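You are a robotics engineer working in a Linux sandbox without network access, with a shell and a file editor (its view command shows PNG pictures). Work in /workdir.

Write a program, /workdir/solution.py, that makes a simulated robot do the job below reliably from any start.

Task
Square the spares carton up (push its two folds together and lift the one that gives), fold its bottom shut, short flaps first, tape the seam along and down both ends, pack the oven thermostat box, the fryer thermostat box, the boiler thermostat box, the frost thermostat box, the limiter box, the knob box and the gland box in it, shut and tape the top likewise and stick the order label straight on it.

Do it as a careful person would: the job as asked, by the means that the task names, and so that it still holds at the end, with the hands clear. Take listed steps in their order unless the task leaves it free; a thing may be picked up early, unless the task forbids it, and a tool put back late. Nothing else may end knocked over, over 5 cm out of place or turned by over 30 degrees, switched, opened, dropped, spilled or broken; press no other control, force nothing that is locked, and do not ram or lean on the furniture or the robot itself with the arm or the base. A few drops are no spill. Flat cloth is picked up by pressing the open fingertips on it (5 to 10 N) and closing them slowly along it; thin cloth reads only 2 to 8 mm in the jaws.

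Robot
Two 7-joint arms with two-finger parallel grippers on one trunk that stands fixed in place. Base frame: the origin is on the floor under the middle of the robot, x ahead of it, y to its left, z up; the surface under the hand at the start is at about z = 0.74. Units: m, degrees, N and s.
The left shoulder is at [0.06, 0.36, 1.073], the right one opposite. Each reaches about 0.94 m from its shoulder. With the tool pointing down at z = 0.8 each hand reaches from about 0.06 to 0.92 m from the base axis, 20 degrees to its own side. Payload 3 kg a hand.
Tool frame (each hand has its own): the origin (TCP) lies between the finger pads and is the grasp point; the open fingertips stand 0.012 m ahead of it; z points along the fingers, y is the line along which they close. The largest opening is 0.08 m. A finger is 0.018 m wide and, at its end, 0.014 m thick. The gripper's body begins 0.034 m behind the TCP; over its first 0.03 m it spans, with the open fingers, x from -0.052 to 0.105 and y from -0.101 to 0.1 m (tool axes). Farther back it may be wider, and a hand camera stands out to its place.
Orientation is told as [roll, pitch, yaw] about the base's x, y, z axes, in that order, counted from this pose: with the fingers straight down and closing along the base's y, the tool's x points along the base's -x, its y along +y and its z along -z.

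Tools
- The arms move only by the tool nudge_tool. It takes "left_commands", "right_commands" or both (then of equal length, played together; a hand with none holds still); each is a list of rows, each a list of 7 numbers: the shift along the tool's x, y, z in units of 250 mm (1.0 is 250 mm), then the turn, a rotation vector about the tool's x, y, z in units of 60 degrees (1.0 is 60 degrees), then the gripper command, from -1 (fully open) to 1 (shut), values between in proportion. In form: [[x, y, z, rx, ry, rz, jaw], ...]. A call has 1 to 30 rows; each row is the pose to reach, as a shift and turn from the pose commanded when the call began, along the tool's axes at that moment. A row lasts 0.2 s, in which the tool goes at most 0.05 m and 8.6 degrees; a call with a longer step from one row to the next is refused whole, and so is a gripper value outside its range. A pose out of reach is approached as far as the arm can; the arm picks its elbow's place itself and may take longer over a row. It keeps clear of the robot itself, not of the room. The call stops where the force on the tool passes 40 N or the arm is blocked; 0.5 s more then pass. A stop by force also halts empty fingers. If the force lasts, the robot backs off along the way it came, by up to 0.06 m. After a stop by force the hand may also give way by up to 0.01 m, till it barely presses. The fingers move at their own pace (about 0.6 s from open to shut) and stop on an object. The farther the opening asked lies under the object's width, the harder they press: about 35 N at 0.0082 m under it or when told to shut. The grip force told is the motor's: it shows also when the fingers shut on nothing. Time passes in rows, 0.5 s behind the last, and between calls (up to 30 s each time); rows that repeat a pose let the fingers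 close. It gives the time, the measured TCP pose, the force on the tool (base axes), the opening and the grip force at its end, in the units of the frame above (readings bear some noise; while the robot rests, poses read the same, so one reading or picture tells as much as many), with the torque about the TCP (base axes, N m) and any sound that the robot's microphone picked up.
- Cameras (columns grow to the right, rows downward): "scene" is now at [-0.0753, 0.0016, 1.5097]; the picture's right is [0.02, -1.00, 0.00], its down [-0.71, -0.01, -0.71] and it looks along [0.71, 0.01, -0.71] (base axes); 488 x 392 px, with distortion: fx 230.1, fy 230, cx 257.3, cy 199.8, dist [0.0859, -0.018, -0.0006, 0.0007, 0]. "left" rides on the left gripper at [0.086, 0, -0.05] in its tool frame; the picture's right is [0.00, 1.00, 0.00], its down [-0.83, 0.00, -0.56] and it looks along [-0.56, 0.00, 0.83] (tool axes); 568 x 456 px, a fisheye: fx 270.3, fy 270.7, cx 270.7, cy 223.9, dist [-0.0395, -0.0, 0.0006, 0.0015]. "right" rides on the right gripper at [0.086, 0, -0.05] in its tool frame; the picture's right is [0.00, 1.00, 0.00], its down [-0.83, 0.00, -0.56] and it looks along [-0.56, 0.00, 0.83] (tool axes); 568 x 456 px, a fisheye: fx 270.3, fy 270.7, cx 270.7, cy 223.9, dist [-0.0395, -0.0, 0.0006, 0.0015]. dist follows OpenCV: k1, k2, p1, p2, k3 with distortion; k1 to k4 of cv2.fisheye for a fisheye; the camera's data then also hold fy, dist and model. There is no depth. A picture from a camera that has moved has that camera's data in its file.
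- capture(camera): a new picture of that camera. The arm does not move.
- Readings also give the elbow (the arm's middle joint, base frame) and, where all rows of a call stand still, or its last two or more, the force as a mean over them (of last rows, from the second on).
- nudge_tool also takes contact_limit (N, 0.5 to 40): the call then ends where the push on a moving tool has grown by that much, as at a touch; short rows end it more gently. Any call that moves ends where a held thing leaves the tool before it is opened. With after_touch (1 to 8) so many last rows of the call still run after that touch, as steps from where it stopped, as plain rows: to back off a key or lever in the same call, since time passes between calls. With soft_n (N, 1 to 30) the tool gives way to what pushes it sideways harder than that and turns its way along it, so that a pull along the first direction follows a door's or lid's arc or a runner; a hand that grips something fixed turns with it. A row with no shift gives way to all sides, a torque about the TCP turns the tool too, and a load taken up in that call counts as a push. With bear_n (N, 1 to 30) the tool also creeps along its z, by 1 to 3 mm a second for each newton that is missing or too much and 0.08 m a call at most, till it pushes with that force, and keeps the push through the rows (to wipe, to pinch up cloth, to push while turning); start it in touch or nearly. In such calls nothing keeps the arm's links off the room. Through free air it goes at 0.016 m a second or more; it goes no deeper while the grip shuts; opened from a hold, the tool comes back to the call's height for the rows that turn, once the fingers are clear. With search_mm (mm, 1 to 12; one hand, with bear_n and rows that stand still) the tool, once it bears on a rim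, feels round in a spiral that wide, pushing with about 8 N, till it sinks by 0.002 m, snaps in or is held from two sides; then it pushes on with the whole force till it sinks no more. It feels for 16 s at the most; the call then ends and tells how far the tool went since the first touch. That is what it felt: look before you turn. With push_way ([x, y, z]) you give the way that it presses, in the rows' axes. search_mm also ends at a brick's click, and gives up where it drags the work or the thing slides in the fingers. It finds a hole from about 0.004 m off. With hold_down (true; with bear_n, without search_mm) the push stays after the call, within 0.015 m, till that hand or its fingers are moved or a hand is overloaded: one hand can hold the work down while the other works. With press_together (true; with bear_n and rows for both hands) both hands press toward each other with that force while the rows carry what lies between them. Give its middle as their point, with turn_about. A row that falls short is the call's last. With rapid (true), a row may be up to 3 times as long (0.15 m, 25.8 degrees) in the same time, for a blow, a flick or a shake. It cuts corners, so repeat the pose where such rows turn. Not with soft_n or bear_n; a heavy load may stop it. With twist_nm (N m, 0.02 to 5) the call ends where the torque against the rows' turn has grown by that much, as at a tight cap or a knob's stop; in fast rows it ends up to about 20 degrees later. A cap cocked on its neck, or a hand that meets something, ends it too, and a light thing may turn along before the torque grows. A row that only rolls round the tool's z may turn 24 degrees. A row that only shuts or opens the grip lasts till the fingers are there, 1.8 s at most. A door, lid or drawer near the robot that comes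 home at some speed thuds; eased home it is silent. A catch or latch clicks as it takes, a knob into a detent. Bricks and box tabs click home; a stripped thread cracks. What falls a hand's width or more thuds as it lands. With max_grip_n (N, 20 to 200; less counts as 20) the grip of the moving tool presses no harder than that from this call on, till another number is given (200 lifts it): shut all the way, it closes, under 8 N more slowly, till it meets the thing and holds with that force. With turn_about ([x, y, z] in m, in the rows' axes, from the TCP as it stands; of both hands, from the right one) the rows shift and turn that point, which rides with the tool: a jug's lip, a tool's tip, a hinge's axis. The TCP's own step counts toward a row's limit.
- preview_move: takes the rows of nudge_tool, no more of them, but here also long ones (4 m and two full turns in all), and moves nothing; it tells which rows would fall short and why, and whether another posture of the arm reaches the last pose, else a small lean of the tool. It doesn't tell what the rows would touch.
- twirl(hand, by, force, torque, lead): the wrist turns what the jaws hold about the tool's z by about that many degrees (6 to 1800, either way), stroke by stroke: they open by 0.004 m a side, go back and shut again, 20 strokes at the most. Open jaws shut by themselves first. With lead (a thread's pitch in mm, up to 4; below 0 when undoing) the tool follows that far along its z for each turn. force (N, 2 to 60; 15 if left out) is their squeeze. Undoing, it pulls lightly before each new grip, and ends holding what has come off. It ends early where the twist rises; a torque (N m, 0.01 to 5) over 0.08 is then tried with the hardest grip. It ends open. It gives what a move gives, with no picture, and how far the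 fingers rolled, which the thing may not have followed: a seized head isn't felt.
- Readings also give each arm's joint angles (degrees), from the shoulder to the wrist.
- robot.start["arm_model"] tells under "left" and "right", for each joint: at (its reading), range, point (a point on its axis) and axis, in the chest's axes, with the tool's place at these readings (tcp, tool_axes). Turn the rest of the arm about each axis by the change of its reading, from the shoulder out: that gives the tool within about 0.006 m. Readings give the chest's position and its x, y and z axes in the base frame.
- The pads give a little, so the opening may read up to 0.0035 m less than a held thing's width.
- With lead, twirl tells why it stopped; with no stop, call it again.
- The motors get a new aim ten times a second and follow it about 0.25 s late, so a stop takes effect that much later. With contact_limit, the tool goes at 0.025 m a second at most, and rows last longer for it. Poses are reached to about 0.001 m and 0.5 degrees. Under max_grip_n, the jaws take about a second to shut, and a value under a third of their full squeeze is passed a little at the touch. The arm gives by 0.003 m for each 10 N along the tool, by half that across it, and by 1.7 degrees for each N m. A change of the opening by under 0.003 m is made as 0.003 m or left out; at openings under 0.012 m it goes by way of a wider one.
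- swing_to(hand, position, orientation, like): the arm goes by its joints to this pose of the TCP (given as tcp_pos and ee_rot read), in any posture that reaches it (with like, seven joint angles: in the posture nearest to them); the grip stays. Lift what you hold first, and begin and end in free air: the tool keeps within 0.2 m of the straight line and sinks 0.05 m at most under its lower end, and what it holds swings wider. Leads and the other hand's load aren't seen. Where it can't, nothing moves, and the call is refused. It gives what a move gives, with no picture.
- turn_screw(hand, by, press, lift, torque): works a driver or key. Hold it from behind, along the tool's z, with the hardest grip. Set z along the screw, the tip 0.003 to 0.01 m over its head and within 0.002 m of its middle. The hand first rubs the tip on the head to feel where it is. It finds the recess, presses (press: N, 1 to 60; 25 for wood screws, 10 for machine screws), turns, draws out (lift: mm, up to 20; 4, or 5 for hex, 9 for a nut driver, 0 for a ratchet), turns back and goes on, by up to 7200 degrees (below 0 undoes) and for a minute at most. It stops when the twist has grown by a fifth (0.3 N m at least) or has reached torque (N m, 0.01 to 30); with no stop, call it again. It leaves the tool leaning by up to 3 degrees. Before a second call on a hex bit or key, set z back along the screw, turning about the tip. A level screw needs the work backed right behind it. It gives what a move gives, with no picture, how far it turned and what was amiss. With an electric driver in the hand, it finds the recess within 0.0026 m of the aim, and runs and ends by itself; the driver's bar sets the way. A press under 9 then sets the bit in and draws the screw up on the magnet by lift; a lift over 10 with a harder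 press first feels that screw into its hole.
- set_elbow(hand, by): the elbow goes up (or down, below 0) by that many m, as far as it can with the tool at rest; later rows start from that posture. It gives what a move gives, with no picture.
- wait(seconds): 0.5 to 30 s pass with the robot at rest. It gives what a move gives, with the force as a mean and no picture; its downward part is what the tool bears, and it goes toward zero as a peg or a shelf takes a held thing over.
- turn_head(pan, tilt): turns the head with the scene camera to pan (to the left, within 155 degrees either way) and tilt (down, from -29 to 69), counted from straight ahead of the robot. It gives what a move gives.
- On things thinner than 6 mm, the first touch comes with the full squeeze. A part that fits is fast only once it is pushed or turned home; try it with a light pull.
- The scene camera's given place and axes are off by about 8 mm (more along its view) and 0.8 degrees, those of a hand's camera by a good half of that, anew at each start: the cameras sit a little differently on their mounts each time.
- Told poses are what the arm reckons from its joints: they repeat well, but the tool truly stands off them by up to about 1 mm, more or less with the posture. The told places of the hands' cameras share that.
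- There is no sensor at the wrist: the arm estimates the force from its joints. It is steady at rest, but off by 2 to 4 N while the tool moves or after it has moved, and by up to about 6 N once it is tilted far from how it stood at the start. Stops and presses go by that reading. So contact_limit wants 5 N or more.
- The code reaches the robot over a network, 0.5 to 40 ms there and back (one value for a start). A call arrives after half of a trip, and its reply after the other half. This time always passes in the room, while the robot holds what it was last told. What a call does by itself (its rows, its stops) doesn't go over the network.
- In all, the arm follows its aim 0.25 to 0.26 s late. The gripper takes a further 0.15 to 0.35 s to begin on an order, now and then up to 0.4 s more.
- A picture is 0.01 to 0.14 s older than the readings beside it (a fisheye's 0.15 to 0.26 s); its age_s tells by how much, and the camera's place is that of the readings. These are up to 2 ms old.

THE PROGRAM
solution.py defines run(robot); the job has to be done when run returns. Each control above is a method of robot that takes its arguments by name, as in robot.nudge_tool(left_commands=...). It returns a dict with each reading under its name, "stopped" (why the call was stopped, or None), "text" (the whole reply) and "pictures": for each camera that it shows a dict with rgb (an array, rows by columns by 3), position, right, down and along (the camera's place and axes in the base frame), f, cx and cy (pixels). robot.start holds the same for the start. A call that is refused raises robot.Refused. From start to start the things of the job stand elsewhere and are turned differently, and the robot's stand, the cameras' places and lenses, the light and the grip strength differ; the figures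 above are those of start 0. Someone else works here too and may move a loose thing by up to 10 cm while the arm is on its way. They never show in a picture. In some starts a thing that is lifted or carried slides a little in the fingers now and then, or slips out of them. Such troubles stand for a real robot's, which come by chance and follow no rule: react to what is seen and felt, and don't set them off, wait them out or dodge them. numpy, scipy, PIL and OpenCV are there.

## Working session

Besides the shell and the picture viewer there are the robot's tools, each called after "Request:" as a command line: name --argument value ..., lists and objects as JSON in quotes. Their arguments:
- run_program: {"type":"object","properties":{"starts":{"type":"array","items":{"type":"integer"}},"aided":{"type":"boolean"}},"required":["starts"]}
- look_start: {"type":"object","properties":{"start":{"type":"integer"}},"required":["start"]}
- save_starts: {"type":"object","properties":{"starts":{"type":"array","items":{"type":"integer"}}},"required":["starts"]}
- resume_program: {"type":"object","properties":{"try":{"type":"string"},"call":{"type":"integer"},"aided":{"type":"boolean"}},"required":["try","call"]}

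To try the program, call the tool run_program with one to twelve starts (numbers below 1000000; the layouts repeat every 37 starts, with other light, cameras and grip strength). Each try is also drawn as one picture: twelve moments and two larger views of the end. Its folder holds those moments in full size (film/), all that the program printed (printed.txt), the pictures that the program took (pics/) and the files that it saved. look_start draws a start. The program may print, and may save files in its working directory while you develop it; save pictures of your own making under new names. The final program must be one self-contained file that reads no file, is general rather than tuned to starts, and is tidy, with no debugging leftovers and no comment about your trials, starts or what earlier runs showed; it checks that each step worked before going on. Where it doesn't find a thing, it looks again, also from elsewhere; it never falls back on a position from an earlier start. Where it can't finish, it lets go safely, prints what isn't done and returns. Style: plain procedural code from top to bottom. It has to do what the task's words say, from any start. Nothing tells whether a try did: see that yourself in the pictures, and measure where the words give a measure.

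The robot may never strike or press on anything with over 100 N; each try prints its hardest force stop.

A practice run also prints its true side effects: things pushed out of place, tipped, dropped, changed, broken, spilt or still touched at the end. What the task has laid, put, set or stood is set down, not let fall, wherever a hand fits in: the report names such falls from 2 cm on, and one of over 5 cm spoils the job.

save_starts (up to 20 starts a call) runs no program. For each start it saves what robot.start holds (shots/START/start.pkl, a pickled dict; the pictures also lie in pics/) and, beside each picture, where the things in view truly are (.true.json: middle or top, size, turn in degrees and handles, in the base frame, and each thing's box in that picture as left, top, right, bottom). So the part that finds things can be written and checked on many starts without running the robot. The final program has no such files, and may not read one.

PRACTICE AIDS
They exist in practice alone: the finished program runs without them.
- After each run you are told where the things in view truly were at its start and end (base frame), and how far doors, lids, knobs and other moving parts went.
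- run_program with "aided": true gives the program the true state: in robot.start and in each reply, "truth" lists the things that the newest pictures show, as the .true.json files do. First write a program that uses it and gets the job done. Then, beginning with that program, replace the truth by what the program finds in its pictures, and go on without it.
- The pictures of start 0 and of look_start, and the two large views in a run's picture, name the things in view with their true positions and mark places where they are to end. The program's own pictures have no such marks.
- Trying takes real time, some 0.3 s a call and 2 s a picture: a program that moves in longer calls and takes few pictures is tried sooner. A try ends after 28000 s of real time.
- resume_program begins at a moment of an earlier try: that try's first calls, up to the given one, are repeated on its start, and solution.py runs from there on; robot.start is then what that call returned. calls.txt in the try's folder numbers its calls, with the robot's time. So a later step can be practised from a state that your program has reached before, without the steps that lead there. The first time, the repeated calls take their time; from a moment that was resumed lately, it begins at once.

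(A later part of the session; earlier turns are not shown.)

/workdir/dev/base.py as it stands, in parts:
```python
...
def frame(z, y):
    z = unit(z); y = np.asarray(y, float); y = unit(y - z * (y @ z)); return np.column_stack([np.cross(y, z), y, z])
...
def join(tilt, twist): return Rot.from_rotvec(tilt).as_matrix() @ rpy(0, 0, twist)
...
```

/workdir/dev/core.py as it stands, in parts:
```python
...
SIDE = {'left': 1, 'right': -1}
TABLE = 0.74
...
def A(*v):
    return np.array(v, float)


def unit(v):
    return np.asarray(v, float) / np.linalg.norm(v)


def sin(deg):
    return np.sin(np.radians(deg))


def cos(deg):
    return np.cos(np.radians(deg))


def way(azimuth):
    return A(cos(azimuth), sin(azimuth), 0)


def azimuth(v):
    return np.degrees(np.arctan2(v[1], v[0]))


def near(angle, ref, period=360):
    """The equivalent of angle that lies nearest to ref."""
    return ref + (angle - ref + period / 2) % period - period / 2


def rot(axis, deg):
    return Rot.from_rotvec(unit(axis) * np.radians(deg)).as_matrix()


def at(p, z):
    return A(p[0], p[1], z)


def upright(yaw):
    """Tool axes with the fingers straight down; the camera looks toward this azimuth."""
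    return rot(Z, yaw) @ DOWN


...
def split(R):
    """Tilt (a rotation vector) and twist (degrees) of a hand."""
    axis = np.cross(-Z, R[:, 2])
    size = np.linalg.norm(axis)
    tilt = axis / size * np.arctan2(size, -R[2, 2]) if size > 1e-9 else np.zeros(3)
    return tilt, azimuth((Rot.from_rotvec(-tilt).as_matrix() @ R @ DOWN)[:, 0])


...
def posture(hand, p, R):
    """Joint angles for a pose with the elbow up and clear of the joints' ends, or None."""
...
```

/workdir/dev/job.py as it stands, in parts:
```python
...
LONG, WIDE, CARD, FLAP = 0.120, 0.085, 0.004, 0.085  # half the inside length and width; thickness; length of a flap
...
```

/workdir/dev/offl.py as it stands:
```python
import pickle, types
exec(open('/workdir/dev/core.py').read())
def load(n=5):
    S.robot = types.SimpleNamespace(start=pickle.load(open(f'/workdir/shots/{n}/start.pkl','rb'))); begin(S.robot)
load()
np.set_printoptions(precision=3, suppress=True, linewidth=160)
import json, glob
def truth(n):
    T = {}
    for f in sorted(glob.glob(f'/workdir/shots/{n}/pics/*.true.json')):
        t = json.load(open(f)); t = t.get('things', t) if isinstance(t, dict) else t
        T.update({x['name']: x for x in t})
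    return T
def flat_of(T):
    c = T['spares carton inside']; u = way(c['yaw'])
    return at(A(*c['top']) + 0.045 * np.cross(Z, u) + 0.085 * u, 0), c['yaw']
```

Request:
resume_program --try "057_start26" --call 120 --aided true

```text
start 26: the program ran to its end; ended at 297 s after 36 calls; force stops 0; side effects: none; picture: runs/063_start26/film.png
truly, at the start (base frame, m): spares carton middle [0.629, 0.005, 0.742], turned -80.0 degrees; oven thermostat box middle [0.565, 0.229, 0.76], turned -55.0 degrees; spares carton inside top [0.585, -0.002, 0.828], turned -80.0 degrees; fryer thermostat box middle [0.832, 0.061, 0.76], turned 147.0 degrees; boiler thermostat box middle [0.853, 0.206, 0.76], turned -46.0 degrees; frost thermostat box middle [0.574, 0.402, 0.76], turned 68.0 degrees; limiter box middle [0.675, 0.233, 0.758], turned -30.0 degrees; knob box middle [0.706, 0.436, 0.761], turned -23.0 degrees; gland box middle [0.71, 0.328, 0.755], turned 57.0 degrees; order label middle [0.775, -0.558, 0.815], turned -85.0 degrees; spares carton back bottom flap middle [0.565, -0.178, 0.752], turned to 0.0 degrees (shut 90.0, open 0.0); spares carton back wall middle [0.658, -0.162, 0.752], turned to 178.0 degrees (shut 90.0, open 0.0); spares carton back top flap middle [0.75, -0.146, 0.752], turned to 0.0 degrees (shut 90.0, open 0.0); red tape gun middle [0.656, -0.393, 0.769], turned 3.0 degrees; spares carton front bottom flap middle [0.536, -0.011, 0.742], turned to 0.0 degrees (shut 90.0, open 0.0); spares carton left bottom flap middle [0.534, 0.025, 0.749], turned to 0.0 degrees (shut 90.0, open 0.0)
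truly, at the end (base frame, m): spares carton middle [0.715, -0.08, 0.792], turned -92.0 degrees; oven thermostat box middle [0.565, 0.229, 0.76], turned -55.0 degrees; fryer thermostat box middle [0.832, 0.061, 0.76], turned 147.0 degrees; boiler thermostat box middle [0.853, 0.206, 0.76], turned -46.0 degrees; frost thermostat box middle [0.574, 0.402, 0.76], turned 68.0 degrees; limiter box middle [0.675, 0.233, 0.758], turned -30.0 degrees; knob box middle [0.706, 0.436, 0.761], turned -23.0 degrees; gland box middle [0.71, 0.328, 0.755], turned 57.0 degrees; order label middle [0.775, -0.558, 0.815], turned -85.0 degrees; spares carton left top flap middle [0.633, 0.042, 0.882], turned to 0.0 degrees (shut 90.0, open 0.0); red tape gun middle [0.653, -0.388, 0.769], turned 6.0 degrees; spares carton right top flap middle [0.624, -0.202, 0.882], turned to -0.0 degrees (shut 90.0, open 0.0); spares carton left wall middle [0.633, 0.042, 0.792], turned to 88.1 degrees (shut 90.0, open 0.0); spares carton right wall middle [0.624, -0.202, 0.792], turned to 88.1 degrees (shut 90.0, open 0.0); label feeder middle [0.801, -0.555, 0.777], turned -85.0 degrees; spares carton left bottom flap middle [0.632, -0.001, 0.746], turned to 89.9 degrees (shut 90.0, open 0.0)
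truly, parts that move: spares carton back bottom flap turns from 90 (shut) to 0 (open) degrees: 0 at the start, 0 to 90.3 on the way, 90.2 at the end; spares carton back wall turns from 90 (shut) to 0 (open) degrees: 178 at the start, 91.8 to 178 on the way, 91.9 at the end; spares carton back top flap turns from 90 (shut) to 0 (open) degrees: 0 at the start, -24.8 to 0.4 on the way, -8.6 at the end; spares carton front bottom flap turns from 90 (shut) to 0 (open) degrees: 0 at the start, 0 to 90.2 on the way, 90.2 at the end; spares carton left bottom flap turns from 90 (shut) to 0 (open) degrees: 0 at the start, 0 to 90 on the way, 89.9 at the end; spares carton front top flap turns from 90 (shut) to 0 (open) degrees: 0.9 at the start, -24.9 to 0.9 on the way, -8.8 at the end; spares carton right bottom flap turns from 90 (shut) to 0 (open) degrees: 90 at the start, 89.9 to 90 on the way, 89.9 at the end; spares carton right wall turns from 90 (shut) to 0 (open) degrees: 88.1 at the start, 88.1 to 88.1 on the way, 88.1 at the end
   carton [637 -79 0] 2.0 88.2
qL[ -3  43  21 108  89  61 -149] qR[ -34  48  36 109  61  63 -142]
clasp F [2 10 3] [1 -12 -2] lag [-1 -5 -1] [-3 6 -0] th=88  [635 -80 921] 2.0 tilt 90 
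0.08100000000000002
lifted F [0 14 -0] [-1 -15 -1] lag [-2 -8 1] [-3 8 0] th=88  [629 -80 1020] 0.0 tilt 90 
over F [4 14 1] [-4 -14 -2] lag [-3 -8 1] [-1 7 0] th=88  [634 -80 893] -180.0 tilt 90 
qL[ -5 31 24 111 87 60 41] qR[-29 30 31 116 72 70 41]
down F [3 15 12] [-2 -16 10] lag [-3 -8 -4] [-2 7 -4] th=88  [] None tilt 90 
flipped F [2 1 1] [-0 0 -3] lag [-1 0 -1] [-1 -0 -0] th=88 ltf=0 rtf=-0 ftf=1 btf=0 [] None tilt 90 
140
   carton [632 -80 0] -180.0 88.1
splayed F [0 -5 2] [1 4 3] lag [1 3 -3] [-1 -2 -2] th=88 ltf=0 rtf=-0 ftf=-25 btf=-25 [] None tilt 90 
splayed F [0 1 1] [0 -3 1] lag [-1 -0 -0] [-1 -0 0] th=88 ltf=0 rtf=-0 ftf=-9 btf=-9 [] None tilt 90 
149
   carton [631 -80 0] 180.0 88.1
turned F [2 -0 1] [-0 -2 -1] lag [0 0 -0] [-0 -0 -0] th=88 ltf=0 rtf=-0 ftf=-9 [] None tilt 90 
156
```

```bash
cd /workdir/dev; cat > p1.py <<'E'
exec(open('/workdir/dev/offl.py').read())
import time
for n in (5,26):
    T = truth(n)
    for k,v in T.items():
        if 'carton' not in k: print(k, {a:b for a,b in v.items() if a!='name'})
far=[]
for n in range(37):
    T = truth(n); B={k.split()[0]:v for k,v in T.items() if k.endswith('box')}
    P=np.array([v['centre'][:2] for v in B.values()]); D=np.linalg.norm(P[:,None]-P,axis=2)+np.eye(len(P))
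    r=np.linalg.norm(P-[0.06,0.36],axis=1)
    print(n,len(B),'mind %.3f'%D.min(),'far',np.sort(r)[-3:], 'base r', np.linalg.norm(P,axis=1).max().round(3))
E
python3 p1.py
```

```text
oven thermostat box {'centre': [0.53, 0.245, 0.76], 'size': [0.052, 0.074, 0.04], 'yaw': -113.0, 'tilt': 0, 'foot_top_z': [0.74, 0.78], 'box': [193, 212, 213, 231]}
fryer thermostat box {'centre': [0.645, 0.265, 0.76], 'size': [0.052, 0.074, 0.04], 'yaw': -93.0, 'tilt': 0, 'foot_top_z': [0.74, 0.78], 'box': [196, 197, 210, 212]}
boiler thermostat box {'centre': [0.841, 0.105, 0.76], 'size': [0.052, 0.074, 0.04], 'yaw': 126.0, 'tilt': 0, 'foot_top_z': [0.74, 0.78], 'box': [229, 173, 243, 187]}
frost thermostat box {'centre': [0.593, 0.42, 0.76], 'size': [0.052, 0.074, 0.04], 'yaw': 90.0, 'tilt': 0, 'foot_top_z': [0.74, 0.78], 'box': [161, 204, 178, 220]}
limiter box {'centre': [0.909, 0.337, 0.758], 'size': [0.046, 0.06, 0.036], 'yaw': 97.0, 'tilt': 0, 'foot_top_z': [0.74, 0.776], 'box': [194, 168, 204, 179]}
knob box {'centre': [0.897, 0.27, 0.761], 'size': [0.048, 0.05, 0.042], 'yaw': -177.0, 'tilt': 0, 'foot_top_z': [0.74, 0.782], 'box': [205, 169, 215, 179]}
gland box {'centre': [0.822, 0.192, 0.755], 'size': [0.046, 0.06, 0.03], 'yaw': 82.0, 'tilt': 0, 'foot_top_z': [0.74, 0.77], 'box': [216, 178, 227, 188]}
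order label {'centre': [0.675, -0.485, 0.815], 'size': [0.076, 0.114, 0.0], 'yaw': -90.0, 'tilt': 0, 'foot_top_z': [0.814, 0.816], 'box': [337, 183, 360, 198]}
red tape gun {'centre': [0.654, -0.325, 0.769], 'size': [0.307, 0.125, 0.058], 'yaw': 0.0, 'tilt': 0, 'foot_top_z': [0.74, 0.798], 'handles': [[0.56, -0.342, 0.769]], 'box': [301, 178, 330, 224]}
oven thermostat box {'centre': [0.565, 0.229, 0.76], 'size': [0.052, 0.074, 0.04], 'yaw': -55.0, 'tilt': 0, 'foot_top_z': [0.74, 0.78], 'box': [187, 208, 207, 230]}
fryer thermostat box {'centre': [0.832, 0.061, 0.76], 'size': [0.052, 0.074, 0.04], 'yaw': 147.0, 'tilt': 0, 'foot_top_z': [0.74, 0.78], 'box': [227, 171, 245, 186]}
boiler thermostat box {'centre': [0.853, 0.206, 0.76], 'size': [0.052, 0.074, 0.04], 'yaw': -46.0, 'tilt': 0, 'foot_top_z': [0.74, 0.78], 'box': [199, 170, 217, 186]}
frost thermostat box {'centre': [0.574, 0.402, 0.76], 'size': [0.052, 0.074, 0.04], 'yaw': 68.0, 'tilt': 0, 'foot_top_z': [0.74, 0.78], 'box': [144, 209, 168, 230]}
limiter box {'centre': [0.675, 0.233, 0.758], 'size': [0.046, 0.06, 0.036], 'yaw': -30.0, 'tilt': 0, 'foot_top_z': [0.74, 0.776], 'box': [190, 194, 207, 209]}
knob box {'centre': [0.706, 0.436, 0.761], 'size': [0.048, 0.05, 0.042], 'yaw': -23.0, 'tilt': 0, 'foot_top_z': [0.74, 0.782], 'box': [147, 191, 165, 206]}
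gland box {'centre': [0.71, 0.328, 0.755], 'size': [0.046, 0.06, 0.03], 'yaw': 57.0, 'tilt': 0, 'foot_top_z': [0.74, 0.77], 'box': [171, 190, 188, 205]}
order label {'centre': [0.775, -0.558, 0.815], 'size': [0.076, 0.114, 0.0], 'yaw': -85.0, 'tilt': 0, 'foot_top_z': [0.814, 0.816], 'box': [348, 164, 373, 181]}
red tape gun {'centre': [0.656, -0.393, 0.769], 'size': [0.307, 0.125, 0.058], 'yaw': 3.0, 'tilt': 0, 'foot_top_z': [0.74, 0.798], 'handles': [[0.564, -0.414, 0.769]], 'box': [314, 172, 351, 224]}
0 7 mind 0.107 far [0.683 0.749 0.79 ] base r 0.96
1 7 mind 0.094 far [0.699 0.808 0.808] base r 0.983
2 7 mind 0.107 far [0.684 0.711 0.761] base r 0.918
3 7 mind 0.091 far [0.696 0.755 0.778] base r 0.852
4 7 mind 0.101 far [0.74  0.752 0.852] base r 0.998
5 7 mind 0.068 far [0.822 0.842 0.849] base r 0.969
6 7 mind 0.111 far [0.72  0.808 0.836] base r 0.946
7 7 mind 0.086 far [0.799 0.843 0.858] base r 0.91
8 7 mind 0.093 far [0.773 0.775 0.778] base r 0.932
9 7 mind 0.076 far [0.778 0.814 0.823] base r 0.98
10 7 mind 0.102 far [0.726 0.79  0.817] base r 0.915
11 7 mind 0.083 far [0.766 0.822 0.852] base r 0.937
12 7 mind 0.136 far [0.855 0.87  0.937] base r 0.998
13 7 mind 0.109 far [0.673 0.709 0.846] base r 0.918
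14 7 mind 0.096 far [0.789 0.814 0.858] base r 0.977
15 7 mind 0.094 far [0.774 0.834 0.849] base r 0.977
16 7 mind 0.111 far [0.657 0.782 0.877] base r 0.92
17 7 mind 0.104 far [0.698 0.785 0.791] base r 0.955
18 7 mind 0.115 far [0.696 0.798 0.858] base r 0.995
19 7 mind 0.106 far [0.716 0.758 0.838] base r 0.996
20 7 mind 0.087 far [0.631 0.768 0.802] base r 0.902
21 7 mind 0.104 far [0.735 0.78  0.854] base r 0.976
22 7 mind 0.103 far [0.7   0.71  0.805] base r 0.935
23 7 mind 0.118 far [0.7   0.72  0.819] base r 0.898
24 7 mind 0.084 far [0.767 0.845 0.873] base r 0.967
25 7 mind 0.096 far [0.729 0.824 0.831] base r 0.958
26 7 mind 0.101 far [0.651 0.808 0.828] base r 0.878
27 7 mind 0.108 far [0.663 0.712 0.791] base r 0.94
28 7 mind 0.073 far [0.675 0.689 0.849] base r 0.858
29 7 mind 0.107 far [0.715 0.818 0.827] base r 0.879
30 7 mind 0.090 far [0.685 0.716 0.773] base r 0.901
31 7 mind 0.096 far [0.67  0.79  0.794] base r 0.917
32 7 mind 0.095 far [0.691 0.715 0.782] base r 0.919
33 7 mind 0.096 far [0.754 0.767 0.827] base r 0.991
34 7 mind 0.101 far [0.699 0.818 0.829] base r 0.926
35 7 mind 0.084 far [0.807 0.831 0.857] base r 0.907
36 7 mind 0.087 far [0.656 0.657 0.753] base r 0.899
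```

```bash
cd /workdir/dev; cat cam.py; cat l1.py; cat l2.py; cat v1.py; grep -n "def LR" -A6 *.py | head -20
```

```text
def cam_axes(pic): return np.column_stack([pic['right'], pic['down'], pic['along']])
def project(pic, P):
    P = np.asarray(P, float); q = (P.reshape(-1, 3) - pic['position']) @ cam_axes(pic); k = pic['dist']
    if pic['model'] == 'fisheye':
        r = np.hypot(q[:, 0], q[:, 1]) + 1e-12; t = np.arctan2(r, q[:, 2]); t2 = t * t
        s = t * (1 + t2 * (k[0] + t2 * (k[1] + t2 * (k[2] + t2 * k[3])))) / r; x, y = q[:, 0] * s, q[:, 1] * s
    else:
        z = np.maximum(q[:, 2], 1e-3); a, b = q[:, 0] / z, q[:, 1] / z; r2 = np.minimum(a * a + b * b, 4.0)
        s = 1 + r2 * (k[0] + r2 * (k[1] + r2 * k[4]))
        x = a * s + 2 * k[2] * a * b + k[3] * (r2 + 2 * a * a); y = b * s + k[2] * (r2 + 2 * b * b) + 2 * k[3] * a * b
    return np.column_stack([pic['f'] * x + pic['cx'], pic['fy'] * y + pic['cy']]).reshape(P.shape[:-1] + (2,))
def rays(pic, uv):
    uv = np.asarray(uv, float).reshape(-1, 2); K = np.array([[pic['f'], 0, pic['cx']], [0, pic['fy'], pic['cy']], [0, 0, 1]]); k = np.asarray(pic['dist'], float)
    if pic['model'] == 'fisheye':
        x, y = (uv[:, 0] - pic['cx']) / pic['f'], (uv[:, 1] - pic['cy']) / pic['fy']; td = np.hypot(x, y) + 1e-12; t = td.copy()
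        for _ in range(8): t = td / (1 + t * t * (k[0] + t * t * (k[1] + t * t * (k[2] + t * t * k[3]))))
        d = np.column_stack([np.sin(t) * x / td, np.sin(t) * y / td, np.cos(t)])
    else:
        n = cv2.undistortPoints(uv.reshape(-1, 1, 2), K, k).reshape(-1, 2); d = np.column_stack([n, np.ones(len(n))]); d /= np.linalg.norm(d, axis=1)[:, None]
    return d @ cam_axes(pic).T
def on_plane(pic, uv, z):
    d = rays(pic, uv); return pic['position'] + d * ((z - pic['position'][2]) / d[:, 2])[:, None]
def ortho(pic, origin, ex, ey, w, h, res):
    """picture of the plane through origin; columns along ex, rows along ey"""
    i, j = np.meshgrid(np.arange(w), np.arange(h))
    P = np.asarray(origin) + res * (i[..., None] * np.asarray(ex) + j[..., None] * np.asarray(ey))
    uv = project(pic, P).astype(np.float32)
    return cv2.remap(pic['rgb'], uv[..., 0], uv[..., 1], cv2.INTER_LINEAR)
def LR(yaw,tau,side=1):
    d=A(np.cos(np.radians(yaw)),np.sin(np.radians(yaw)),0); z=d*np.cos(np.radians(tau))-A(0,0,np.sin(np.radians(tau))); x=side*np.cross(A(0,0,1),d)
    return np.column_stack([x,np.cross(z,x),z])
def lb(tag):
    r=S.r; snd = [l for l in r['text'].split('\n') if not l.startswith(('left', 'right', 'clock', 'chest', 'head', 'pictures', 'taken'))]
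    f=r['right_ft_force']; snap('left'); t=truth().get('order label',{})
    print(tag, r['right_tcp_pos'], f, r['right_opening'], snd, t.get('centre'), t.get('yaw'), t.get('tilt'), t.get('foot_top_z'))
def run(robot):
    init(robot); D = rpy(0, 0, 0); S.jaw['right'] = 1
    p,R=S.cmd['right']
    go(right=[(p+A(0,-0.12,0.08),R),(A(0.612,-0.342,0.95),D),(A(0.610,-0.342,0.79),D)], left=[(A(0.45,0.2,1.05),None),(A(0.45,0.1,1.05),D),(A(0.45,0.1,1.05),D)])
    go(right=(A(0.610,-0.342,0.7695),D),step=0.005,hold=1); gb('down'); grip('right',0.06,3); rel('right',(0,0,0.1)); snap('scene'); tt()
    go(left=look(A(0.50,-0.33,0.87),A(0.64,-0.49,0.81),A(0.75,0.66,0)),right=(A(0.6,-0.6,0.9),LR(75,33))); print(qq())
    g=A(0.618+0.009,-0.485-0.038+0.008,0.815); R=LR(75,33); d=unit(R[:,2]*A(1,1,0))
    go(right=(g-0.04*d,R),jaws={'right':jawv(0.03)}); go(right=(g,R),step=0.01,hold=1); lb('in'); print(qq())
    grip('right',-0.01,3,max_grip_n=20); lb('shut')
    for v in ((0,0,0.015),(0,0,0.02),(0.01,0,0.03),(0.01,0,0.04),(0,0,0.04)):
        rel('right',v,step=0.005,hold=1); lb('up')
    go(right=(S.cmd['right'][0],LR(75,0))); lb('level'); snap('right')
def LR(yaw,tau,side=1):
    d=A(np.cos(np.radians(yaw)),np.sin(np.radians(yaw)),0); z=d*np.cos(np.radians(tau))-A(0,0,np.sin(np.radians(tau))); x=side*np.cross(A(0,0,1),d)
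    return np.column_stack([x,np.cross(z,x),z])
def lb(tag):
    r=S.r; snd = [l for l in r['text'].split('\n') if not l.startswith(('left', 'right', 'clock', 'chest', 'head', 'pictures', 'taken'))]
    f=r['right_ft_force']; snap('left'); t=truth().get('order label',{})
    print(tag, r['right_tcp_pos'], f, r['right_opening'], snd, t.get('centre'), t.get('yaw'), t.get('tilt'), t.get('foot_top_z'))
def run(robot):
    init(robot); D = rpy(0, 0, 0); S.jaw['right'] = 1; T=0.9305; R=LR(73,0); S.cmd['right']=(S.cmd['right'][0],LR(75,0))
    go(left=[(A(0.45,0.0,1.08),D),(A(0.6,0.15,1.08),D)])
    g=A(0.573,-0.042,T); V=look(A(0.70,0.13,1.0),A(0.61,-0.02,0.945),A(1,-0.6,0))
    go(left=[V,V],right=[(A(0.58,-0.3,1.02),R),(g+0.07*Z,R)]); lb('over'); print(qq())
    for z in (0.045,0.032,0.022):
        go(right=(g+z*Z,R),step=0.005,hold=1); lb(f'z{z}')
    snap('right')
    P=rpy(0,0,-180); P=edge_R((0,-1,0),20)
    go(left=[(A(0.66,0.1,1.05),P),(A(0.645,0.0,T+0.04),P)],jaws={'left':1}); print(qq())
    go(left=(A(0.645,0.0,T+0.011),P),step=0.005,hold=1); lb('press'); print(S.r['left_ft_force']); snap('right')
    grip('right',0.02,3); lb('open'); snap('right')
    for k in range(3):
        rel('right',-0.012*R[:,2],step=0.004,hold=1); lb('out'); snap('right')
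    rel('right',-0.06*R[:,2]); rel('left',(0,0,0.05)); go(left=V); lb('free')
def run(robot):
    init(robot); D = rpy(0, 0, 0); log = []
    def shot(cam):
        p = snap(cam); log.append({'cam': cam, 'pic': p, 'truth': S.r.get('truth'), 'pose': {h: pose(h) for h in SIDE}})
    go(right=(A(0.45, -0.42, 1.12), D), left=(A(0.52, 0.42, 1.12), D)); shot('right'); shot('left')
    go(right=(A(0.30, -0.62, 1.08), D), left=(A(0.30, 0.66, 1.08), D)); shot('scene')
    c = truth()['spares carton inside']; y = np.radians(c['yaw']); u = A(np.cos(y), np.sin(y), 0); m = A(*c['top']) + 0.045 * np.cross(Z, u) + 0.085 * u; m[2] = 0
    for h, s in SIDE.items():
        for yaw, back, z in ((0, 0.02, 1.04), (90, 0.07, 1.05), (175, 0.0, 0.96)):
            R = rpy(0, 0, -s * yaw); go(**{h: (m + back * R[:, 0] + z * Z, R)}); shot(h)
        go(**{h: (A(0.66, s * 0.36, 1.02), D)}); shot(h); print(qq())
    pickle.dump(log, open('log.pkl', 'wb'))
l1.py:1:def LR(yaw,tau,side=1):
l1.py-2-    d=A(np.cos(np.radians(yaw)),np.sin(np.radians(yaw)),0); z=d*np.cos(np.radians(tau))-A(0,0,np.sin(np.radians(tau))); x=side*np.cross(A(0,0,1),d)
l1.py-3-    return np.column_stack([x,np.cross(z,x),z])
l1.py-4-def lb(tag):
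l1.py-5-    r=S.r; snd = [l for l in r['text'].split('\n') if not l.startswith(('left', 'right', 'clock', 'chest', 'head', 'pictures', 'taken'))]
l1.py-6-    f=r['right_ft_force']; snap('left'); t=truth().get('order label',{})
l1.py-7-    print(tag, r['right_tcp_pos'], f, r['right_opening'], snd, t.get('centre'), t.get('yaw'), t.get('tilt'), t.get('foot_top_z'))
--
l2.py:1:def LR(yaw,tau,side=1):
l2.py-2-    d=A(np.cos(np.radians(yaw)),np.sin(np.radians(yaw)),0); z=d*np.cos(np.radians(tau))-A(0,0,np.sin(np.radians(tau))); x=side*np.cross(A(0,0,1),d)
l2.py-3-    return np.column_stack([x,np.cross(z,x),z])
l2.py-4-def lb(tag):
l2.py-5-    r=S.r; snd = [l for l in r['text'].split('\n') if not l.startswith(('left', 'right', 'clock', 'chest', 'head', 'pictures', 'taken'))]
l2.py-6-    f=r['right_ft_force']; snap('left'); t=truth().get('order label',{})
l2.py-7-    print(tag, r['right_tcp_pos'], f, r['right_opening'], snd, t.get('centre'), t.get('yaw'), t.get('tilt'), t.get('foot_top_z'))
```

```bash
cd /workdir/dev; cat > pack.py <<'E'


# ---------------------------------------------------------------- the boxes

BOXES = {'oven thermostat': (0.052, 0.074, 0.040), 'fryer thermostat': (0.052, 0.074, 0.040),
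         'boiler thermostat': (0.052, 0.074, 0.040), 'frost thermostat': (0.052, 0.074, 0.040),
         'limiter': (0.046, 0.060, 0.036), 'knob': (0.048, 0.050, 0.042), 'gland': (0.046, 0.060, 0.030)}
BITE = 0.008  # how far below its top a box is gripped
Block = namedtuple('Block', 'centre yaw size')  # stands on the table; size[0] lies along yaw
Grasp = namedtuple('Grasp', 'turn lean skew offset')


def hand_points(width):
    """Points on the outside of a hand, in its tool frame."""
    fingers = [(x, side * (width / 2 + y), z) for x in (-0.009, 0.009) for side in (-1, 1)
               for y, z in ((0, 0.012), (0.014, 0.012), (0.018, -0.01), (0.024, -0.03))]
    palm = [(side * x, y, z) for side in (-1, 1) for x, z in ((0.022, -0.034), (0.032, -0.1)) for y in np.linspace(-0.1, 0.1, 9)]
    fittings = [(x, y, z) for x in (-0.052, 0.07, 0.108) for y in (-0.02, 0.02) for z in (-0.046, -0.088)]
    wrist = [(0.055 * cos(a), 0.055 * sin(a), z) for a in range(0, 360, 45) for z in (-0.12, -0.2)]
    return np.array(fingers + palm + fittings + wrist)


def clearance(points, blocks):
    """The least gap between these points and the table or the blocks."""
    gaps = [points[:, 2].min() - TABLE]
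    for block in blocks:
        local = np.abs((points - at(block.centre, TABLE)) @ rot(Z, block.yaw))
        gaps.append((local - A(0.5, 0.5, 1) * block.size).max(axis=1).min())
    return min(gaps)


def grasp_pose(box, grasp):
    """The pose and the opening with which the left hand comes to a box."""
    yaw = box.yaw + grasp.turn + grasp.skew
    R = rot(way(yaw - 90), grasp.lean) @ upright(yaw)
    width = box.size[0 if grasp.turn % 180 else 1] / cos(grasp.skew) + 0.018 * abs(sin(grasp.skew))
    depth = BITE + 0.004 * (grasp.lean != 0)
    return at(box.centre, TABLE + box.size[2] - depth) - grasp.offset * way(yaw), R, min(0.08, width + 0.018)


def can_grasp(box, grasp, blocks):
    p, R, width = grasp_pose(box, grasp)
    points = hand_points(width) @ R.T + p
    return (-195 < near(split(R)[1], -20) < 95 and clearance(points, blocks) > 0.004
            and all(posture('left', p + up * Z, R) is not None for up in (0, 0.1)))


def packing_grasps(box):
    """Upright grasps across the narrow side, off its middle by as much as the hand needs in the carton."""
    turns = sorted((-90, 90), key=lambda turn: abs(near(box.yaw + turn, -60) + 60))
    return [Grasp(turn, 0, 0, box.size[1] / 2 - 0.023) for turn in turns]


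def any_grasps(box):
    """Every way to pick a box up, the surest first."""
    wide = 60 if box.size[1] > 0.065 else 10
    grasps = [Grasp(turn, lean, skew, 0) for turn in (-90, 90, 0, 180) for lean in (0, 15, -15, 30, -30, 45, -45)
              for skew in (0, 12, -12, 24, -24) if not (skew and turn % 180 == 0)]
    return sorted(grasps, key=lambda g: abs(g.lean) + 1.5 * abs(g.skew) + wide * (g.turn % 180 == 0))


def first_grasp(box, grasps, blocks):
    return next((grasp for grasp in grasps if can_grasp(box, grasp, blocks)), None)


def packing_carton(spot):
    return Block(spot, 0, (2 * WIDE + 0.04, 2 * LONG + 0.02, 0.195))


def free_place(box, grasp, others, barred, carton):
    """A place, clear of the other boxes and the barred points, from which the box can be packed."""
    grid = [A(x, y, 0) for x in np.arange(0.52, 0.81, 0.02) for y in np.arange(0.2, 0.57, 0.02)]

    def room(p):
        return min([0.12] + [np.linalg.norm(p - other.centre) for other in others] + [np.linalg.norm(p - q) - r + 0.11 for q, r in barred])

    for p in sorted(grid, key=lambda p: 0.01 * np.linalg.norm(p - A(0.62, 0.42, 0)) - room(p)):
        for facing in (-90, -45, 0, -135):
            moved = Block(p, facing - grasp.turn, box.size)
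            if room(p) > 0.08 and can_grasp(moved, grasp, others + [carton]) and first_grasp(moved, packing_grasps(moved), others + [carton]):
                return moved
    return None
E
sed -i '1i from collections import namedtuple\n' core.py
cat > p2.py <<'E'
exec(open('/workdir/dev/offl.py').read()); exec(open('job.py').read()); exec(open('pack.py').read())
import time,sys
for n in range(int(sys.argv[1]),37,2):
    load(n); T = truth(n); t0=time.time()
    B={k:Block(at(T[k+' box']['centre'],0),T[k+' box']['yaw'],BOXES[k]) for k in BOXES}
    m,yaw=flat_of(T); gun=T.get('red tape gun'); spot=A(0.63,np.clip(m[1]-0.03,-0.08,0.08),0); C=packing_carton(spot)
    barred=[(spot,0.265),(m-0.205*way(yaw),0.09)]
    out=[]
    for k in BOXES:
        if any(np.linalg.norm(B[k].centre-q)<r for q,r in barred):
            O=[b for j,b in B.items() if j!=k]; g=first_grasp(B[k],any_grasps(B[k]),O)
            f=g and free_place(B[k],g._replace(skew=0),O,barred,C)
            out.append(f"{k[:3]}{tuple(g)[:3] if g else 'NOGRASP'}{'' if f else 'NOPLACE'}")
            if f: B[k]=f
    out.append('|')
    for k in BOXES:
        O=[b for j,b in B.items() if j!=k]
        if not first_grasp(B[k],packing_grasps(B[k]),O+[C]):
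            g=first_grasp(B[k],any_grasps(B[k]),O+[C]); f=g and free_place(B[k],g._replace(skew=0),O,barred[:1],C)
            out.append(f"{k[:3]}{tuple(g)[:3] if g else 'NOGRASP'}{'' if f else 'NOPLACE'}")
        del B[k]
    print(n,' '.join(out).replace(', ',','),'%.1fs'%(time.time()-t0),flush=True)
E
(python3 p2.py 0 > /tmp/a0 2>&1 & python3 p2.py 1 > /tmp/a1 2>&1; wait; cat /tmp/a0 /tmp/a1 | sort -n)
```

```text
0 boi(-90,0,0) | 0.4s
1 fro(-90,0,0) | lim(180,-15,0) 0.9s
2 | 0.2s
3 boi(-90,0,0) | ove(0,0,0) 0.4s
4 fry(-90,0,0) | kno(-90,30,0) 0.9s
5 fry(-90,0,0) boi(-90,15,0) | limNOGRASPNOPLACE kno(0,-15,0) 1.2s
6 | fry(-90,15,-12) gla(-90,15,0) 1.0s
7 kno(0,30,0) | lim(0,30,0) 2.0s
8 kno(-90,0,0) | 0.5s
9 fro(0,0,0) | gla(0,-15,0) 1.0s
10 fry(-90,-15,0) fro(-90,0,0) | 0.6s
11 fry(-90,0,0) gla(-90,-15,0) | boi(180,0,0) lim(0,30,0) 1.7s
12 boiNOGRASPNOPLACE | fry(-90,30,12) boiNOGRASPNOPLACE glaNOGRASPNOPLACE 6.5s
13 | fry(-90,30,0) 0.6s
14 fro(-90,0,0) | boi(-90,30,0) 0.9s
15 ove(-90,0,0) fry(-90,0,0) | boi(-90,-15,0) kno(180,30,0) 1.9s
16 fry(90,30,24) | 1.5s
17 | 0.2s
18 | glaNOGRASPNOPLACE 1.3s
19 | gla(-90,15,24) 0.9s
20 fry(-90,0,0) | 0.3s
21 | boi(-90,-30,0) 0.7s
22 fry(-90,0,0) | 0.4s
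23 | kno(180,15,0) 1.0s
24 fry(-90,0,0) | kno(0,15,0) glaNOGRASPNOPLACE 2.0s
25 | boi(90,30,0) kno(-90,15,0) 0.8s
26 fry(-90,30,-12) | 1.5s
27 lim(-90,0,0) | 0.3s
28 | fro(180,0,0) glaNOGRASPNOPLACE 1.1s
29 boi(90,15,12) lim(90,0,0) | fro(90,15,12) 1.5s
30 | 0.2s
31 boi(-90,0,0) | 0.3s
32 fro(-90,0,0) | 0.3s
33 gla(-90,0,0) | fry(-90,15,0) 0.8s
34 | kno(-90,15,0) gla(180,15,0) 1.3s
35 ove(-90,0,0) fry(90,30,0) | gla(-90,-15,0) 1.0s
36 | 0.3s
```

```bash
cd /workdir/dev; cat > p3.py <<'E'
exec(open('/workdir/dev/offl.py').read()); exec(open('job.py').read()); exec(open('pack.py').read())
for n,k in ((5,'limiter'),(12,'boiler thermostat'),(12,'gland'),(18,'gland'),(24,'gland'),(28,'gland')):
    load(n); T = truth(n)
    B={k:Block(at(T[k+' box']['centre'],0),T[k+' box']['yaw'],BOXES[k]) for k in BOXES}
    m,yaw=flat_of(T); spot=A(0.63,np.clip(m[1]-0.03,-0.08,0.08),0); C=packing_carton(spot)
    b=B[k]; O=[x for j,x in B.items() if j!=k]; d=b.centre-A(0.06,0.36,0)
    print(n,k,b.centre,b.yaw,'r %.3f az %.0f'%(np.linalg.norm(d),azimuth(d)),'spot',spot[1],'nearest',sorted(round(np.linalg.norm(o.centre-b.centre),3) for o in O)[:2])
    res=[]
    for g in any_grasps(b):
        p,R,w=grasp_pose(b,g)
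        if R[:,2]@d<0.05: continue
        ok=[posture('left',p+u*Z,R) is not None for u in (0,0.1)]
        pts=hand_points(w)@R.T+p
        if ok[0]: res.append(f"{tuple(g)[:3]} tw{near(split(R)[1],-55):.0f} {'' if ok[1] else 'nohover '}t{1000*clearance(pts,[]):.0f} b{1000*clearance(pts,O):.0f} c{1000*clearance(pts,[C]):.0f}".replace(', ',','))
    print('   ',' | '.join(res))
E
python3 p3.py
```

```text
5 limiter [0.909 0.337 0.   ] 97.0 r 0.849 az -2 spot -0.045 nearest [np.float64(0.068), np.float64(0.169)]
    (-90,30,0) tw7 t9 b-9 c9 | (90,-30,0) tw-173 t9 b-9 c9 | (-90,45,0) tw7 t-20 b-20 c-20 | (90,-45,0) tw-173 t9 b-10 c9 | (-90,30,12) tw19 t9 b-6 c9 | (-90,30,-12) tw-5 t9 b-9 c9 | (90,-30,12) tw-161 t9 b-6 c9 | (90,-30,-12) tw-185 t9 b-9 c9 | (-90,45,12) tw19 t-20 b-20 c-20 | (-90,45,-12) tw-5 t-20 b-20 c-20 | (90,-45,12) tw-161 t9 b-10 c9 | (90,-45,-12) tw-185 t9 b-9 c9 | (-90,30,24) tw31 t9 b0 c9 | (-90,30,-24) tw-17 t9 b-12 c9 | (90,-30,24) tw-149 t9 b0 c9 | (90,-30,-24) tw-197 t9 b-12 c9 | (-90,45,24) tw31 t-20 b-20 c-20 | (-90,45,-24) tw-17 t-20 b-20 c-20 | (90,-45,24) tw-149 t9 b-10 c9 | (90,-45,-24) tw-197 t9 b-12 c9
12 boiler thermostat [ 0.891 -0.073  0.   ] -14.0 r 0.937 az -28 spot -0.05522777852272363 nearest [np.float64(0.235), np.float64(0.334)]
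    
12 gland [0.93  0.363 0.   ] -66.0 r 0.870 az 0 spot -0.05522777852272363 nearest [np.float64(0.202), np.float64(0.205)]
    (-90,-30,0) tw-156 t3 b3 c3 | (90,30,0) tw24 t3 b3 c3 | (-90,-45,0) tw-156 t3 b3 c3 | (90,45,0) tw24 t-26 b-26 c-26 | (-90,-30,-12) tw-168 t3 b3 c3 | (90,30,-12) tw12 t3 b3 c3 | (-90,-45,12) tw-144 t3 b3 c3 | (-90,-45,-12) tw-168 t3 b3 c3 | (90,45,12) tw36 t-26 b-26 c-26 | (90,45,-12) tw12 t-26 b-26 c-26 | (-90,-30,-24) tw-180 t3 b3 c3 | (90,30,-24) tw0 t3 b3 c3 | (-90,-45,-24) tw-180 t3 b3 c3 | (90,45,-24) tw0 t-26 b-26 c-26
18 gland [0.918 0.384 0.   ] 2.0 r 0.858 az 2 spot -0.027588651431474653 nearest [np.float64(0.152), np.float64(0.181)]
    (0,30,0) tw2 t3 b3 c3 | (180,-30,0) tw-178 t3 b3 c3 | (0,45,0) tw2 t-26 b-26 c-26 | (180,-45,0) tw-178 t3 b3 c3
24 gland [0.897 0.112 0.   ] 140.0 r 0.873 az -17 spot 0.05500000000000001 nearest [np.float64(0.084), np.float64(0.255)]
    (0,-45,0) tw-220 t3 b-6 c3 | (180,45,0) tw-40 t-26 b-26 c-26
28 gland [0.856 0.065 0.   ] 20.0 r 0.849 az -20 spot -0.08 nearest [np.float64(0.206), np.float64(0.272)]
    (-90,30,0) tw-70 t3 b3 c3 | (90,-30,0) tw110 t3 b3 c3 | (0,30,0) tw20 t3 b3 c-18 | (180,-30,0) tw-160 t3 b3 c-18 | (-90,45,0) tw-70 t-26 b-26 c-26 | (90,-45,0) tw110 t3 b3 c3 | (-90,30,12) tw-58 t3 b3 c3 | (90,-30,12) tw122 t3 b3 c3 | (0,45,0) tw20 t-26 b-26 c-47 | (180,-45,0) tw-160 t3 b3 c-47 | (-90,45,12) tw-58 t-26 b-26 c-26 | (90,-45,12) tw122 t3 b3 c3 | (-90,30,24) tw-46 t3 b3 c1 | (90,-30,24) tw-226 t3 b3 c1 | (-90,45,24) tw-46 t-26 b-26 c-26 | (90,-45,24) tw-226 t3 b3 c3
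```

```bash
cd /workdir/dev; python3 - <<'E'
s=open('pack.py').read()
a=s.index('Grasp = '); 
s=s[:a]+'''Grasp = namedtuple('Grasp', 'hand turn lean skew spare offset')


def hand_points(width):
    """Points on the outside of a hand, in its tool frame."""
    fingers = [(x, side * (width / 2 + y), z) for x in (-0.009, 0.009) for side in (-1, 1)
               for y, z in ((0, 0.012), (0.014, 0.012), (0.015, -0.01), (0.022, -0.03))]
    palm = [(side * x, y, z) for side in (-1, 1) for x, z in ((0.022, -0.034), (0.032, -0.1)) for y in np.linspace(-0.1, 0.1, 9)]
    fittings = [(x, y, z) for x in (-0.052, 0.07, 0.108) for y in (-0.02, 0.02) for z in (-0.046, -0.088)]
    wrist = [(0.055 * cos(a), 0.055 * sin(a), z) for a in range(0, 360, 45) for z in (-0.12, -0.2)]
    return np.array(fingers + palm + fittings + wrist)


def clearance(points, blocks):
    """The least gap between these points and the table or the blocks."""
    gaps = [points[:, 2].min() - TABLE]
    for block in blocks:
        local = np.abs((points - at(block.centre, TABLE)) @ rot(Z, block.yaw))
        gaps.append((local - A(0.5, 0.5, 1) * block.size).max(axis=1).min())
    return min(gaps)


def grasp_pose(box, grasp):
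    """The pose and the opening with which the hand comes to a box."""
    yaw = box.yaw + grasp.turn + grasp.skew
    R = rot(way(yaw - 90), grasp.lean) @ upright(yaw)
    width = box.size[0 if grasp.turn % 180 else 1] / cos(grasp.skew) + 0.018 * abs(sin(grasp.skew))
    depth = BITE + 0.002 * (grasp.lean != 0)
    return at(box.centre, TABLE + box.size[2] - depth) - grasp.offset * way(yaw), R, min(0.08, width + grasp.spare)


def can_grasp(box, grasp, blocks):
    p, R, width = grasp_pose(box, grasp)
    side = SIDE[grasp.hand]
    farther = p + 0.008 * unit(at(p, 0) - A(0.06, 0.36 * side, 0))
    return (-195 < near(side * split(R)[1], -20) < 95 and clearance(hand_points(width) @ R.T + p, blocks) > grasp.spare / 5
            and all(posture(grasp.hand, farther + up * Z, R) is not None for up in (0.1, 0)))


def packing_grasps(box):
    """Upright grasps across the narrow side, off its middle by as much as the hand needs in the carton."""
    turns = sorted((-90, 90), key=lambda turn: abs(near(box.yaw + turn, -60) + 60))
    return [Grasp('left', turn, 0, 0, spare, box.size[1] / 2 - 0.023) for spare in (0.018, 0.01) for turn in turns]


def any_grasps(box):
    """Every way to pick a box up, the surest first."""
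    wide = 60 if box.size[1] > 0.065 else 10
    grasps = [Grasp(hand, turn, lean, skew, spare, 0) for hand in SIDE for turn in (-90, 90, 0, 180)
              for lean in (0, 15, -15, 28, -28, 45, -45) for skew in (0, 12, -12, 24, -24) for spare in (0.018, 0.008)
              if not (skew and turn % 180 == 0) and (hand == 'left' or box.centre[1] < 0.1)]
    return sorted(grasps, key=lambda g: abs(g.lean) + 1.5 * abs(g.skew) + wide * (g.turn % 180 == 0)
                  + 40 * (g.hand == 'right') + 30 * (g.spare < 0.01))


def first_grasp(box, grasps, blocks):
    return next((grasp for grasp in grasps if can_grasp(box, grasp, blocks)), None)


def packing_carton(spot):
    return Block(spot, 0, (2 * WIDE + 0.04, 2 * LONG + 0.02, 0.195))


def free_place(box, grasp, others, barred, carton):
    """A place, clear of the other boxes and the barred points, from which the box can be packed."""
    grid = [A(x, y, 0) for x in np.arange(0.52, 0.81, 0.02) for y in np.arange(0.2, 0.57, 0.02)]
    grasp = grasp._replace(skew=0)

    def room(p):
        return min([0.12] + [np.linalg.norm(p - other.centre) for other in others] + [np.linalg.norm(p - q) - r + 0.12 for q, r in barred])

    for p in sorted(grid, key=lambda p: 0.01 * np.linalg.norm(p - A(0.62, 0.42 * SIDE[grasp.hand], 0)) - room(p)):
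        for facing in (-90, -45, 0, -135, 45, 180):
            moved = Block(p, facing - grasp.turn, box.size)
            if room(p) > 0.09 and can_grasp(moved, grasp, others) and first_grasp(moved, packing_grasps(moved), others + [carton]):
                return moved
    return None
'''
open('pack.py','w').write(s)
s=open('p2.py').read()
s=s.replace("tuple(g)[:3]","tuple(g)[:5]").replace("any_grasps(B[k]),O)","any_grasps(B[k]),O+[Block(m,yaw,(0.41,0.275,0.016))])").replace("if f: B[k]=f","if f: B[k]=f; out.append('%.2f,%.2f'%tuple(f.centre[:2]))")
open('p2.py','w').write(s)
E
(python3 p2.py 0 > /tmp/a0 2>&1 & python3 p2.py 1 > /tmp/a1 2>&1; wait; cat /tmp/a0 /tmp/a1 | sort -n | sed "s/'left',//g; s/,0.018//g")
```

```text
0 boi(-90,0,0) 0.80,0.20 | 0.4s
1 fro(-90,0,0) 0.52,0.56 | boi(90,15,0) lim(180,-15,0) 1.2s
2 | 0.2s
3 boi(-90,0,0) 0.60,0.46 | 0.3s
4 fry(-90,0,0) 0.78,0.26 | kno(90,-45,0) 2.0s
5 fry(-90,0,0) 0.70,0.36 boi(-90,28,0) 0.70,0.48 | lim(-90,28,24) kno(0,-28,0) 2.4s
6 | fry(-90,15,0) gla(-90,15,0) 0.9s
7 kno(-90,-45,-12) 0.58,0.44 | lim(0,28,0) gla(-90,15,0) 4.1s
8 kno(-90,0,0) 0.52,0.30 | 0.5s
9 fro(-90,0,0,0.008) 0.54,0.48 | fry(-90,15,0,0.008) gla(0,-15,0) 1.3s
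10 fry(-90,-15,0) 0.54,0.48 fro(-90,0,0) 0.66,0.54 | 0.6s
11 fry(-90,0,0) 0.64,0.50 gla(0,15,0) 0.52,0.52 | lim(0,28,0) 2.1s
12 boiNOGRASPNOPLACE | fry(-90,28,12) boiNOGRASPNOPLACE gla(-90,-45,0) 20.1s
13 | fry(-90,28,0) 0.7s
14 fro(-90,0,0) 0.70,0.48 | fry(-90,15,0) boi(-90,28,0) 1.3s
15 ove(-90,0,0) 0.62,0.52 fry(-90,0,0) 0.60,0.32 | boi(-90,-28,0) kno(180,28,0) 2.3s
16 fry('right',180,28,0)NOPLACE | fryNOGRASPNOPLACE 22.9s
17 | 0.2s
18 | gla(0,28,0) 1.6s
19 | gla(0,28,0) 1.2s
20 fry(-90,0,0) 0.58,0.48 | lim(-90,15,0) 0.7s
21 | boi(-90,-28,0) 0.8s
22 fry(-90,0,0) 0.72,0.32 | 0.4s
23 | kno(180,15,0) 1.0s
24 fry(-90,0,0) 0.72,0.44 | kno(0,28,0) glaNOGRASPNOPLACE 6.5s
25 | boi(90,28,0) kno(-90,15,0) 0.9s
26 fry(90,-45,-12) 0.62,0.52 | boi(-90,-15,0) 3.6s
27 lim(-90,0,0) 0.66,0.52 | 0.3s
28 | gla(-90,28,12) 1.4s
29 boi(90,15,24) 0.64,0.50 lim(90,0,0) 0.52,0.52 | fro(90,28,12) 3.1s
30 | 0.2s
31 boi(-90,0,0) 0.60,0.32 | gla(-90,-15,0) 0.9s
32 fro(-90,0,0) 0.72,0.46 | 0.3s
33 gla(-90,0,0) 0.56,0.48 | fry(-90,28,0) 1.2s
34 | kno(-90,15,0) gla(180,15,0) 1.4s
35 ove(-90,0,0) 0.62,0.42 fry(90,28,12) 0.62,0.54 | lim(-90,15,0) gla(-90,-15,0) 1.7s
36 | 0.3s
```

```bash
cd /workdir/dev; python3 - <<'E'
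s=open('pack.py').read()
a=s.index('def any_grasps'); b=s.index('def first_grasp')
s=s[:a]+'''def any_grasps(box):
    """Every way to pick a box up, the surest first."""
    grasps = [Grasp(hand, turn, lean, skew, spare, 0) for hand in SIDE for turn in (-90, 90, 0, 180)
              for lean in (0, 15, -15, 28, -28, 33, -45, 45, -56, 56) for skew in (0, 12, -12, 24, -24) for spare in (0.018, 0.008)
              if hand == 'left' or box.centre[1] < 0.1]
    tight = {g: min(g.spare, 0.08 - span(box, g)) for g in grasps}
    return sorted((g for g in grasps if tight[g] > 0.005),
                  key=lambda g: abs(g.lean) + 1.5 * abs(g.skew) + 70 * (g.hand == 'right') + 4000 * (0.018 - tight[g]))


'''+s[b:]
s=s.replace('''def grasp_pose(box, grasp):''','''def span(box, grasp):
    """How wide a box is between the jaws."""
    return box.size[0 if grasp.turn % 180 else 1] / cos(grasp.skew) + 0.018 * abs(sin(grasp.skew))


def grasp_pose(box, grasp):''').replace('''    width = box.size[0 if grasp.turn % 180 else 1] / cos(grasp.skew) + 0.018 * abs(sin(grasp.skew))
    depth''','    depth').replace('min(0.08, width + grasp.spare)','min(0.08, span(box, grasp) + grasp.spare)')
s=s.replace('''    farther = p + 0.008 * unit(at(p, 0) - A(0.06, 0.36 * side, 0))
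    return (-195 < near(side * split(R)[1], -20) < 95 and clearance''','''    arm = p - A(0.06, 0.36 * side, 1.073)
    farther = p + 0.005 * unit(at(arm, 0))
    return (-197 < near(side * split(R)[1], -20) < 95 and np.linalg.norm(arm - 0.22 * R[:, 2]) < 0.84
            and clearance''')
s=s.replace("for facing in (-90, -45, 0, -135, 45, 180):","for facing in (-90, -60, -30, 0, -120, -150, 180, 30, 60):")
open('pack.py','w').write(s)
E
(python3 p2.py 0 > /tmp/a0 2>&1 & python3 p2.py 1 > /tmp/a1 2>&1; wait; cat /tmp/a0 /tmp/a1 | sort -n | sed "s/'left',//g; s/,0.018//g")
```

```text
0 boi(-90,0,0) 0.80,0.20 | 0.4s
1 fro(-90,0,0) 0.52,0.56 | lim(180,-15,0) 0.8s
2 | 0.2s
3 boi(-90,0,0) 0.60,0.46 | 0.3s
4 fry(-90,0,0) 0.78,0.26 | kno(-90,28,0) 0.6s
5 fry(-90,0,0) 0.70,0.36 boi(-90,15,0) 0.70,0.48 | lim(-90,28,24) kno(0,-15,0) 1.1s
6 | fry(-90,15,0) gla(-90,15,0) 1.0s
7 kno(0,28,0) 0.58,0.44 | lim(0,28,0) 0.9s
8 kno(-90,0,0) 0.52,0.30 | 0.5s
9 fro(-90,0,0,0.008) 0.54,0.48 | fry(-90,15,0,0.008) gla(0,-15,0) 1.3s
10 fry(-90,-15,0) 0.54,0.48 fro(-90,0,0) 0.66,0.54 | 0.6s
11 fry(-90,0,0) 0.64,0.50 gla(0,15,0) 0.52,0.52 | lim(0,28,0) 0.9s
12 boi('right',180,-45,0) 0.52,0.24 | fry(-90,28,12) gla(-90,-45,0) 1.9s
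13 | fry(-90,28,0) 0.5s
14 fro(-90,0,0) 0.70,0.48 | fry(-90,15,0) boi(-90,28,0) 1.0s
15 ove(-90,0,0) 0.62,0.52 fry(-90,0,0) 0.60,0.32 | boi(-90,-15,0) kno(180,28,0) 1.1s
16 fry('right',180,28,0)NOPLACE | fryNOGRASPNOPLACE 2.8s
17 | 0.2s
18 | gla(0,28,0) 0.4s
19 | gla(0,28,0) 0.7s
20 fry(-90,0,0) 0.58,0.48 | 0.3s
21 | boi(-90,-28,0) 0.4s
22 fry(-90,0,0) 0.72,0.32 | 0.4s
23 | kno(180,15,0) 0.9s
24 fry(-90,0,0) 0.72,0.44 | kno(0,28,0) glaNOGRASPNOPLACE 2.2s
25 | boi(90,28,0) kno(-90,15,0) 1.0s
26 fry(180,15,0) 0.62,0.52 | boi(-90,-15,0) 2.1s
27 lim(-90,0,0) 0.66,0.52 | 0.3s
28 | gla(-90,28,12) 0.7s
29 boi(90,15,24) 0.64,0.50 lim(90,0,0) 0.52,0.52 | fro(90,28,12) 2.6s
30 | 0.2s
31 boi(-90,0,0) 0.60,0.32 | 0.3s
32 fro(-90,0,0) 0.72,0.46 | 0.3s
33 gla(-90,0,0) 0.56,0.48 | fry(-90,15,0) 0.7s
34 | kno(-90,15,0) gla(180,15,0) 1.1s
35 ove(-90,0,0) 0.62,0.42 fry(90,28,0) 0.62,0.54 | lim(-90,15,0) gla(-90,-15,0) 1.1s
36 | 0.3s
```

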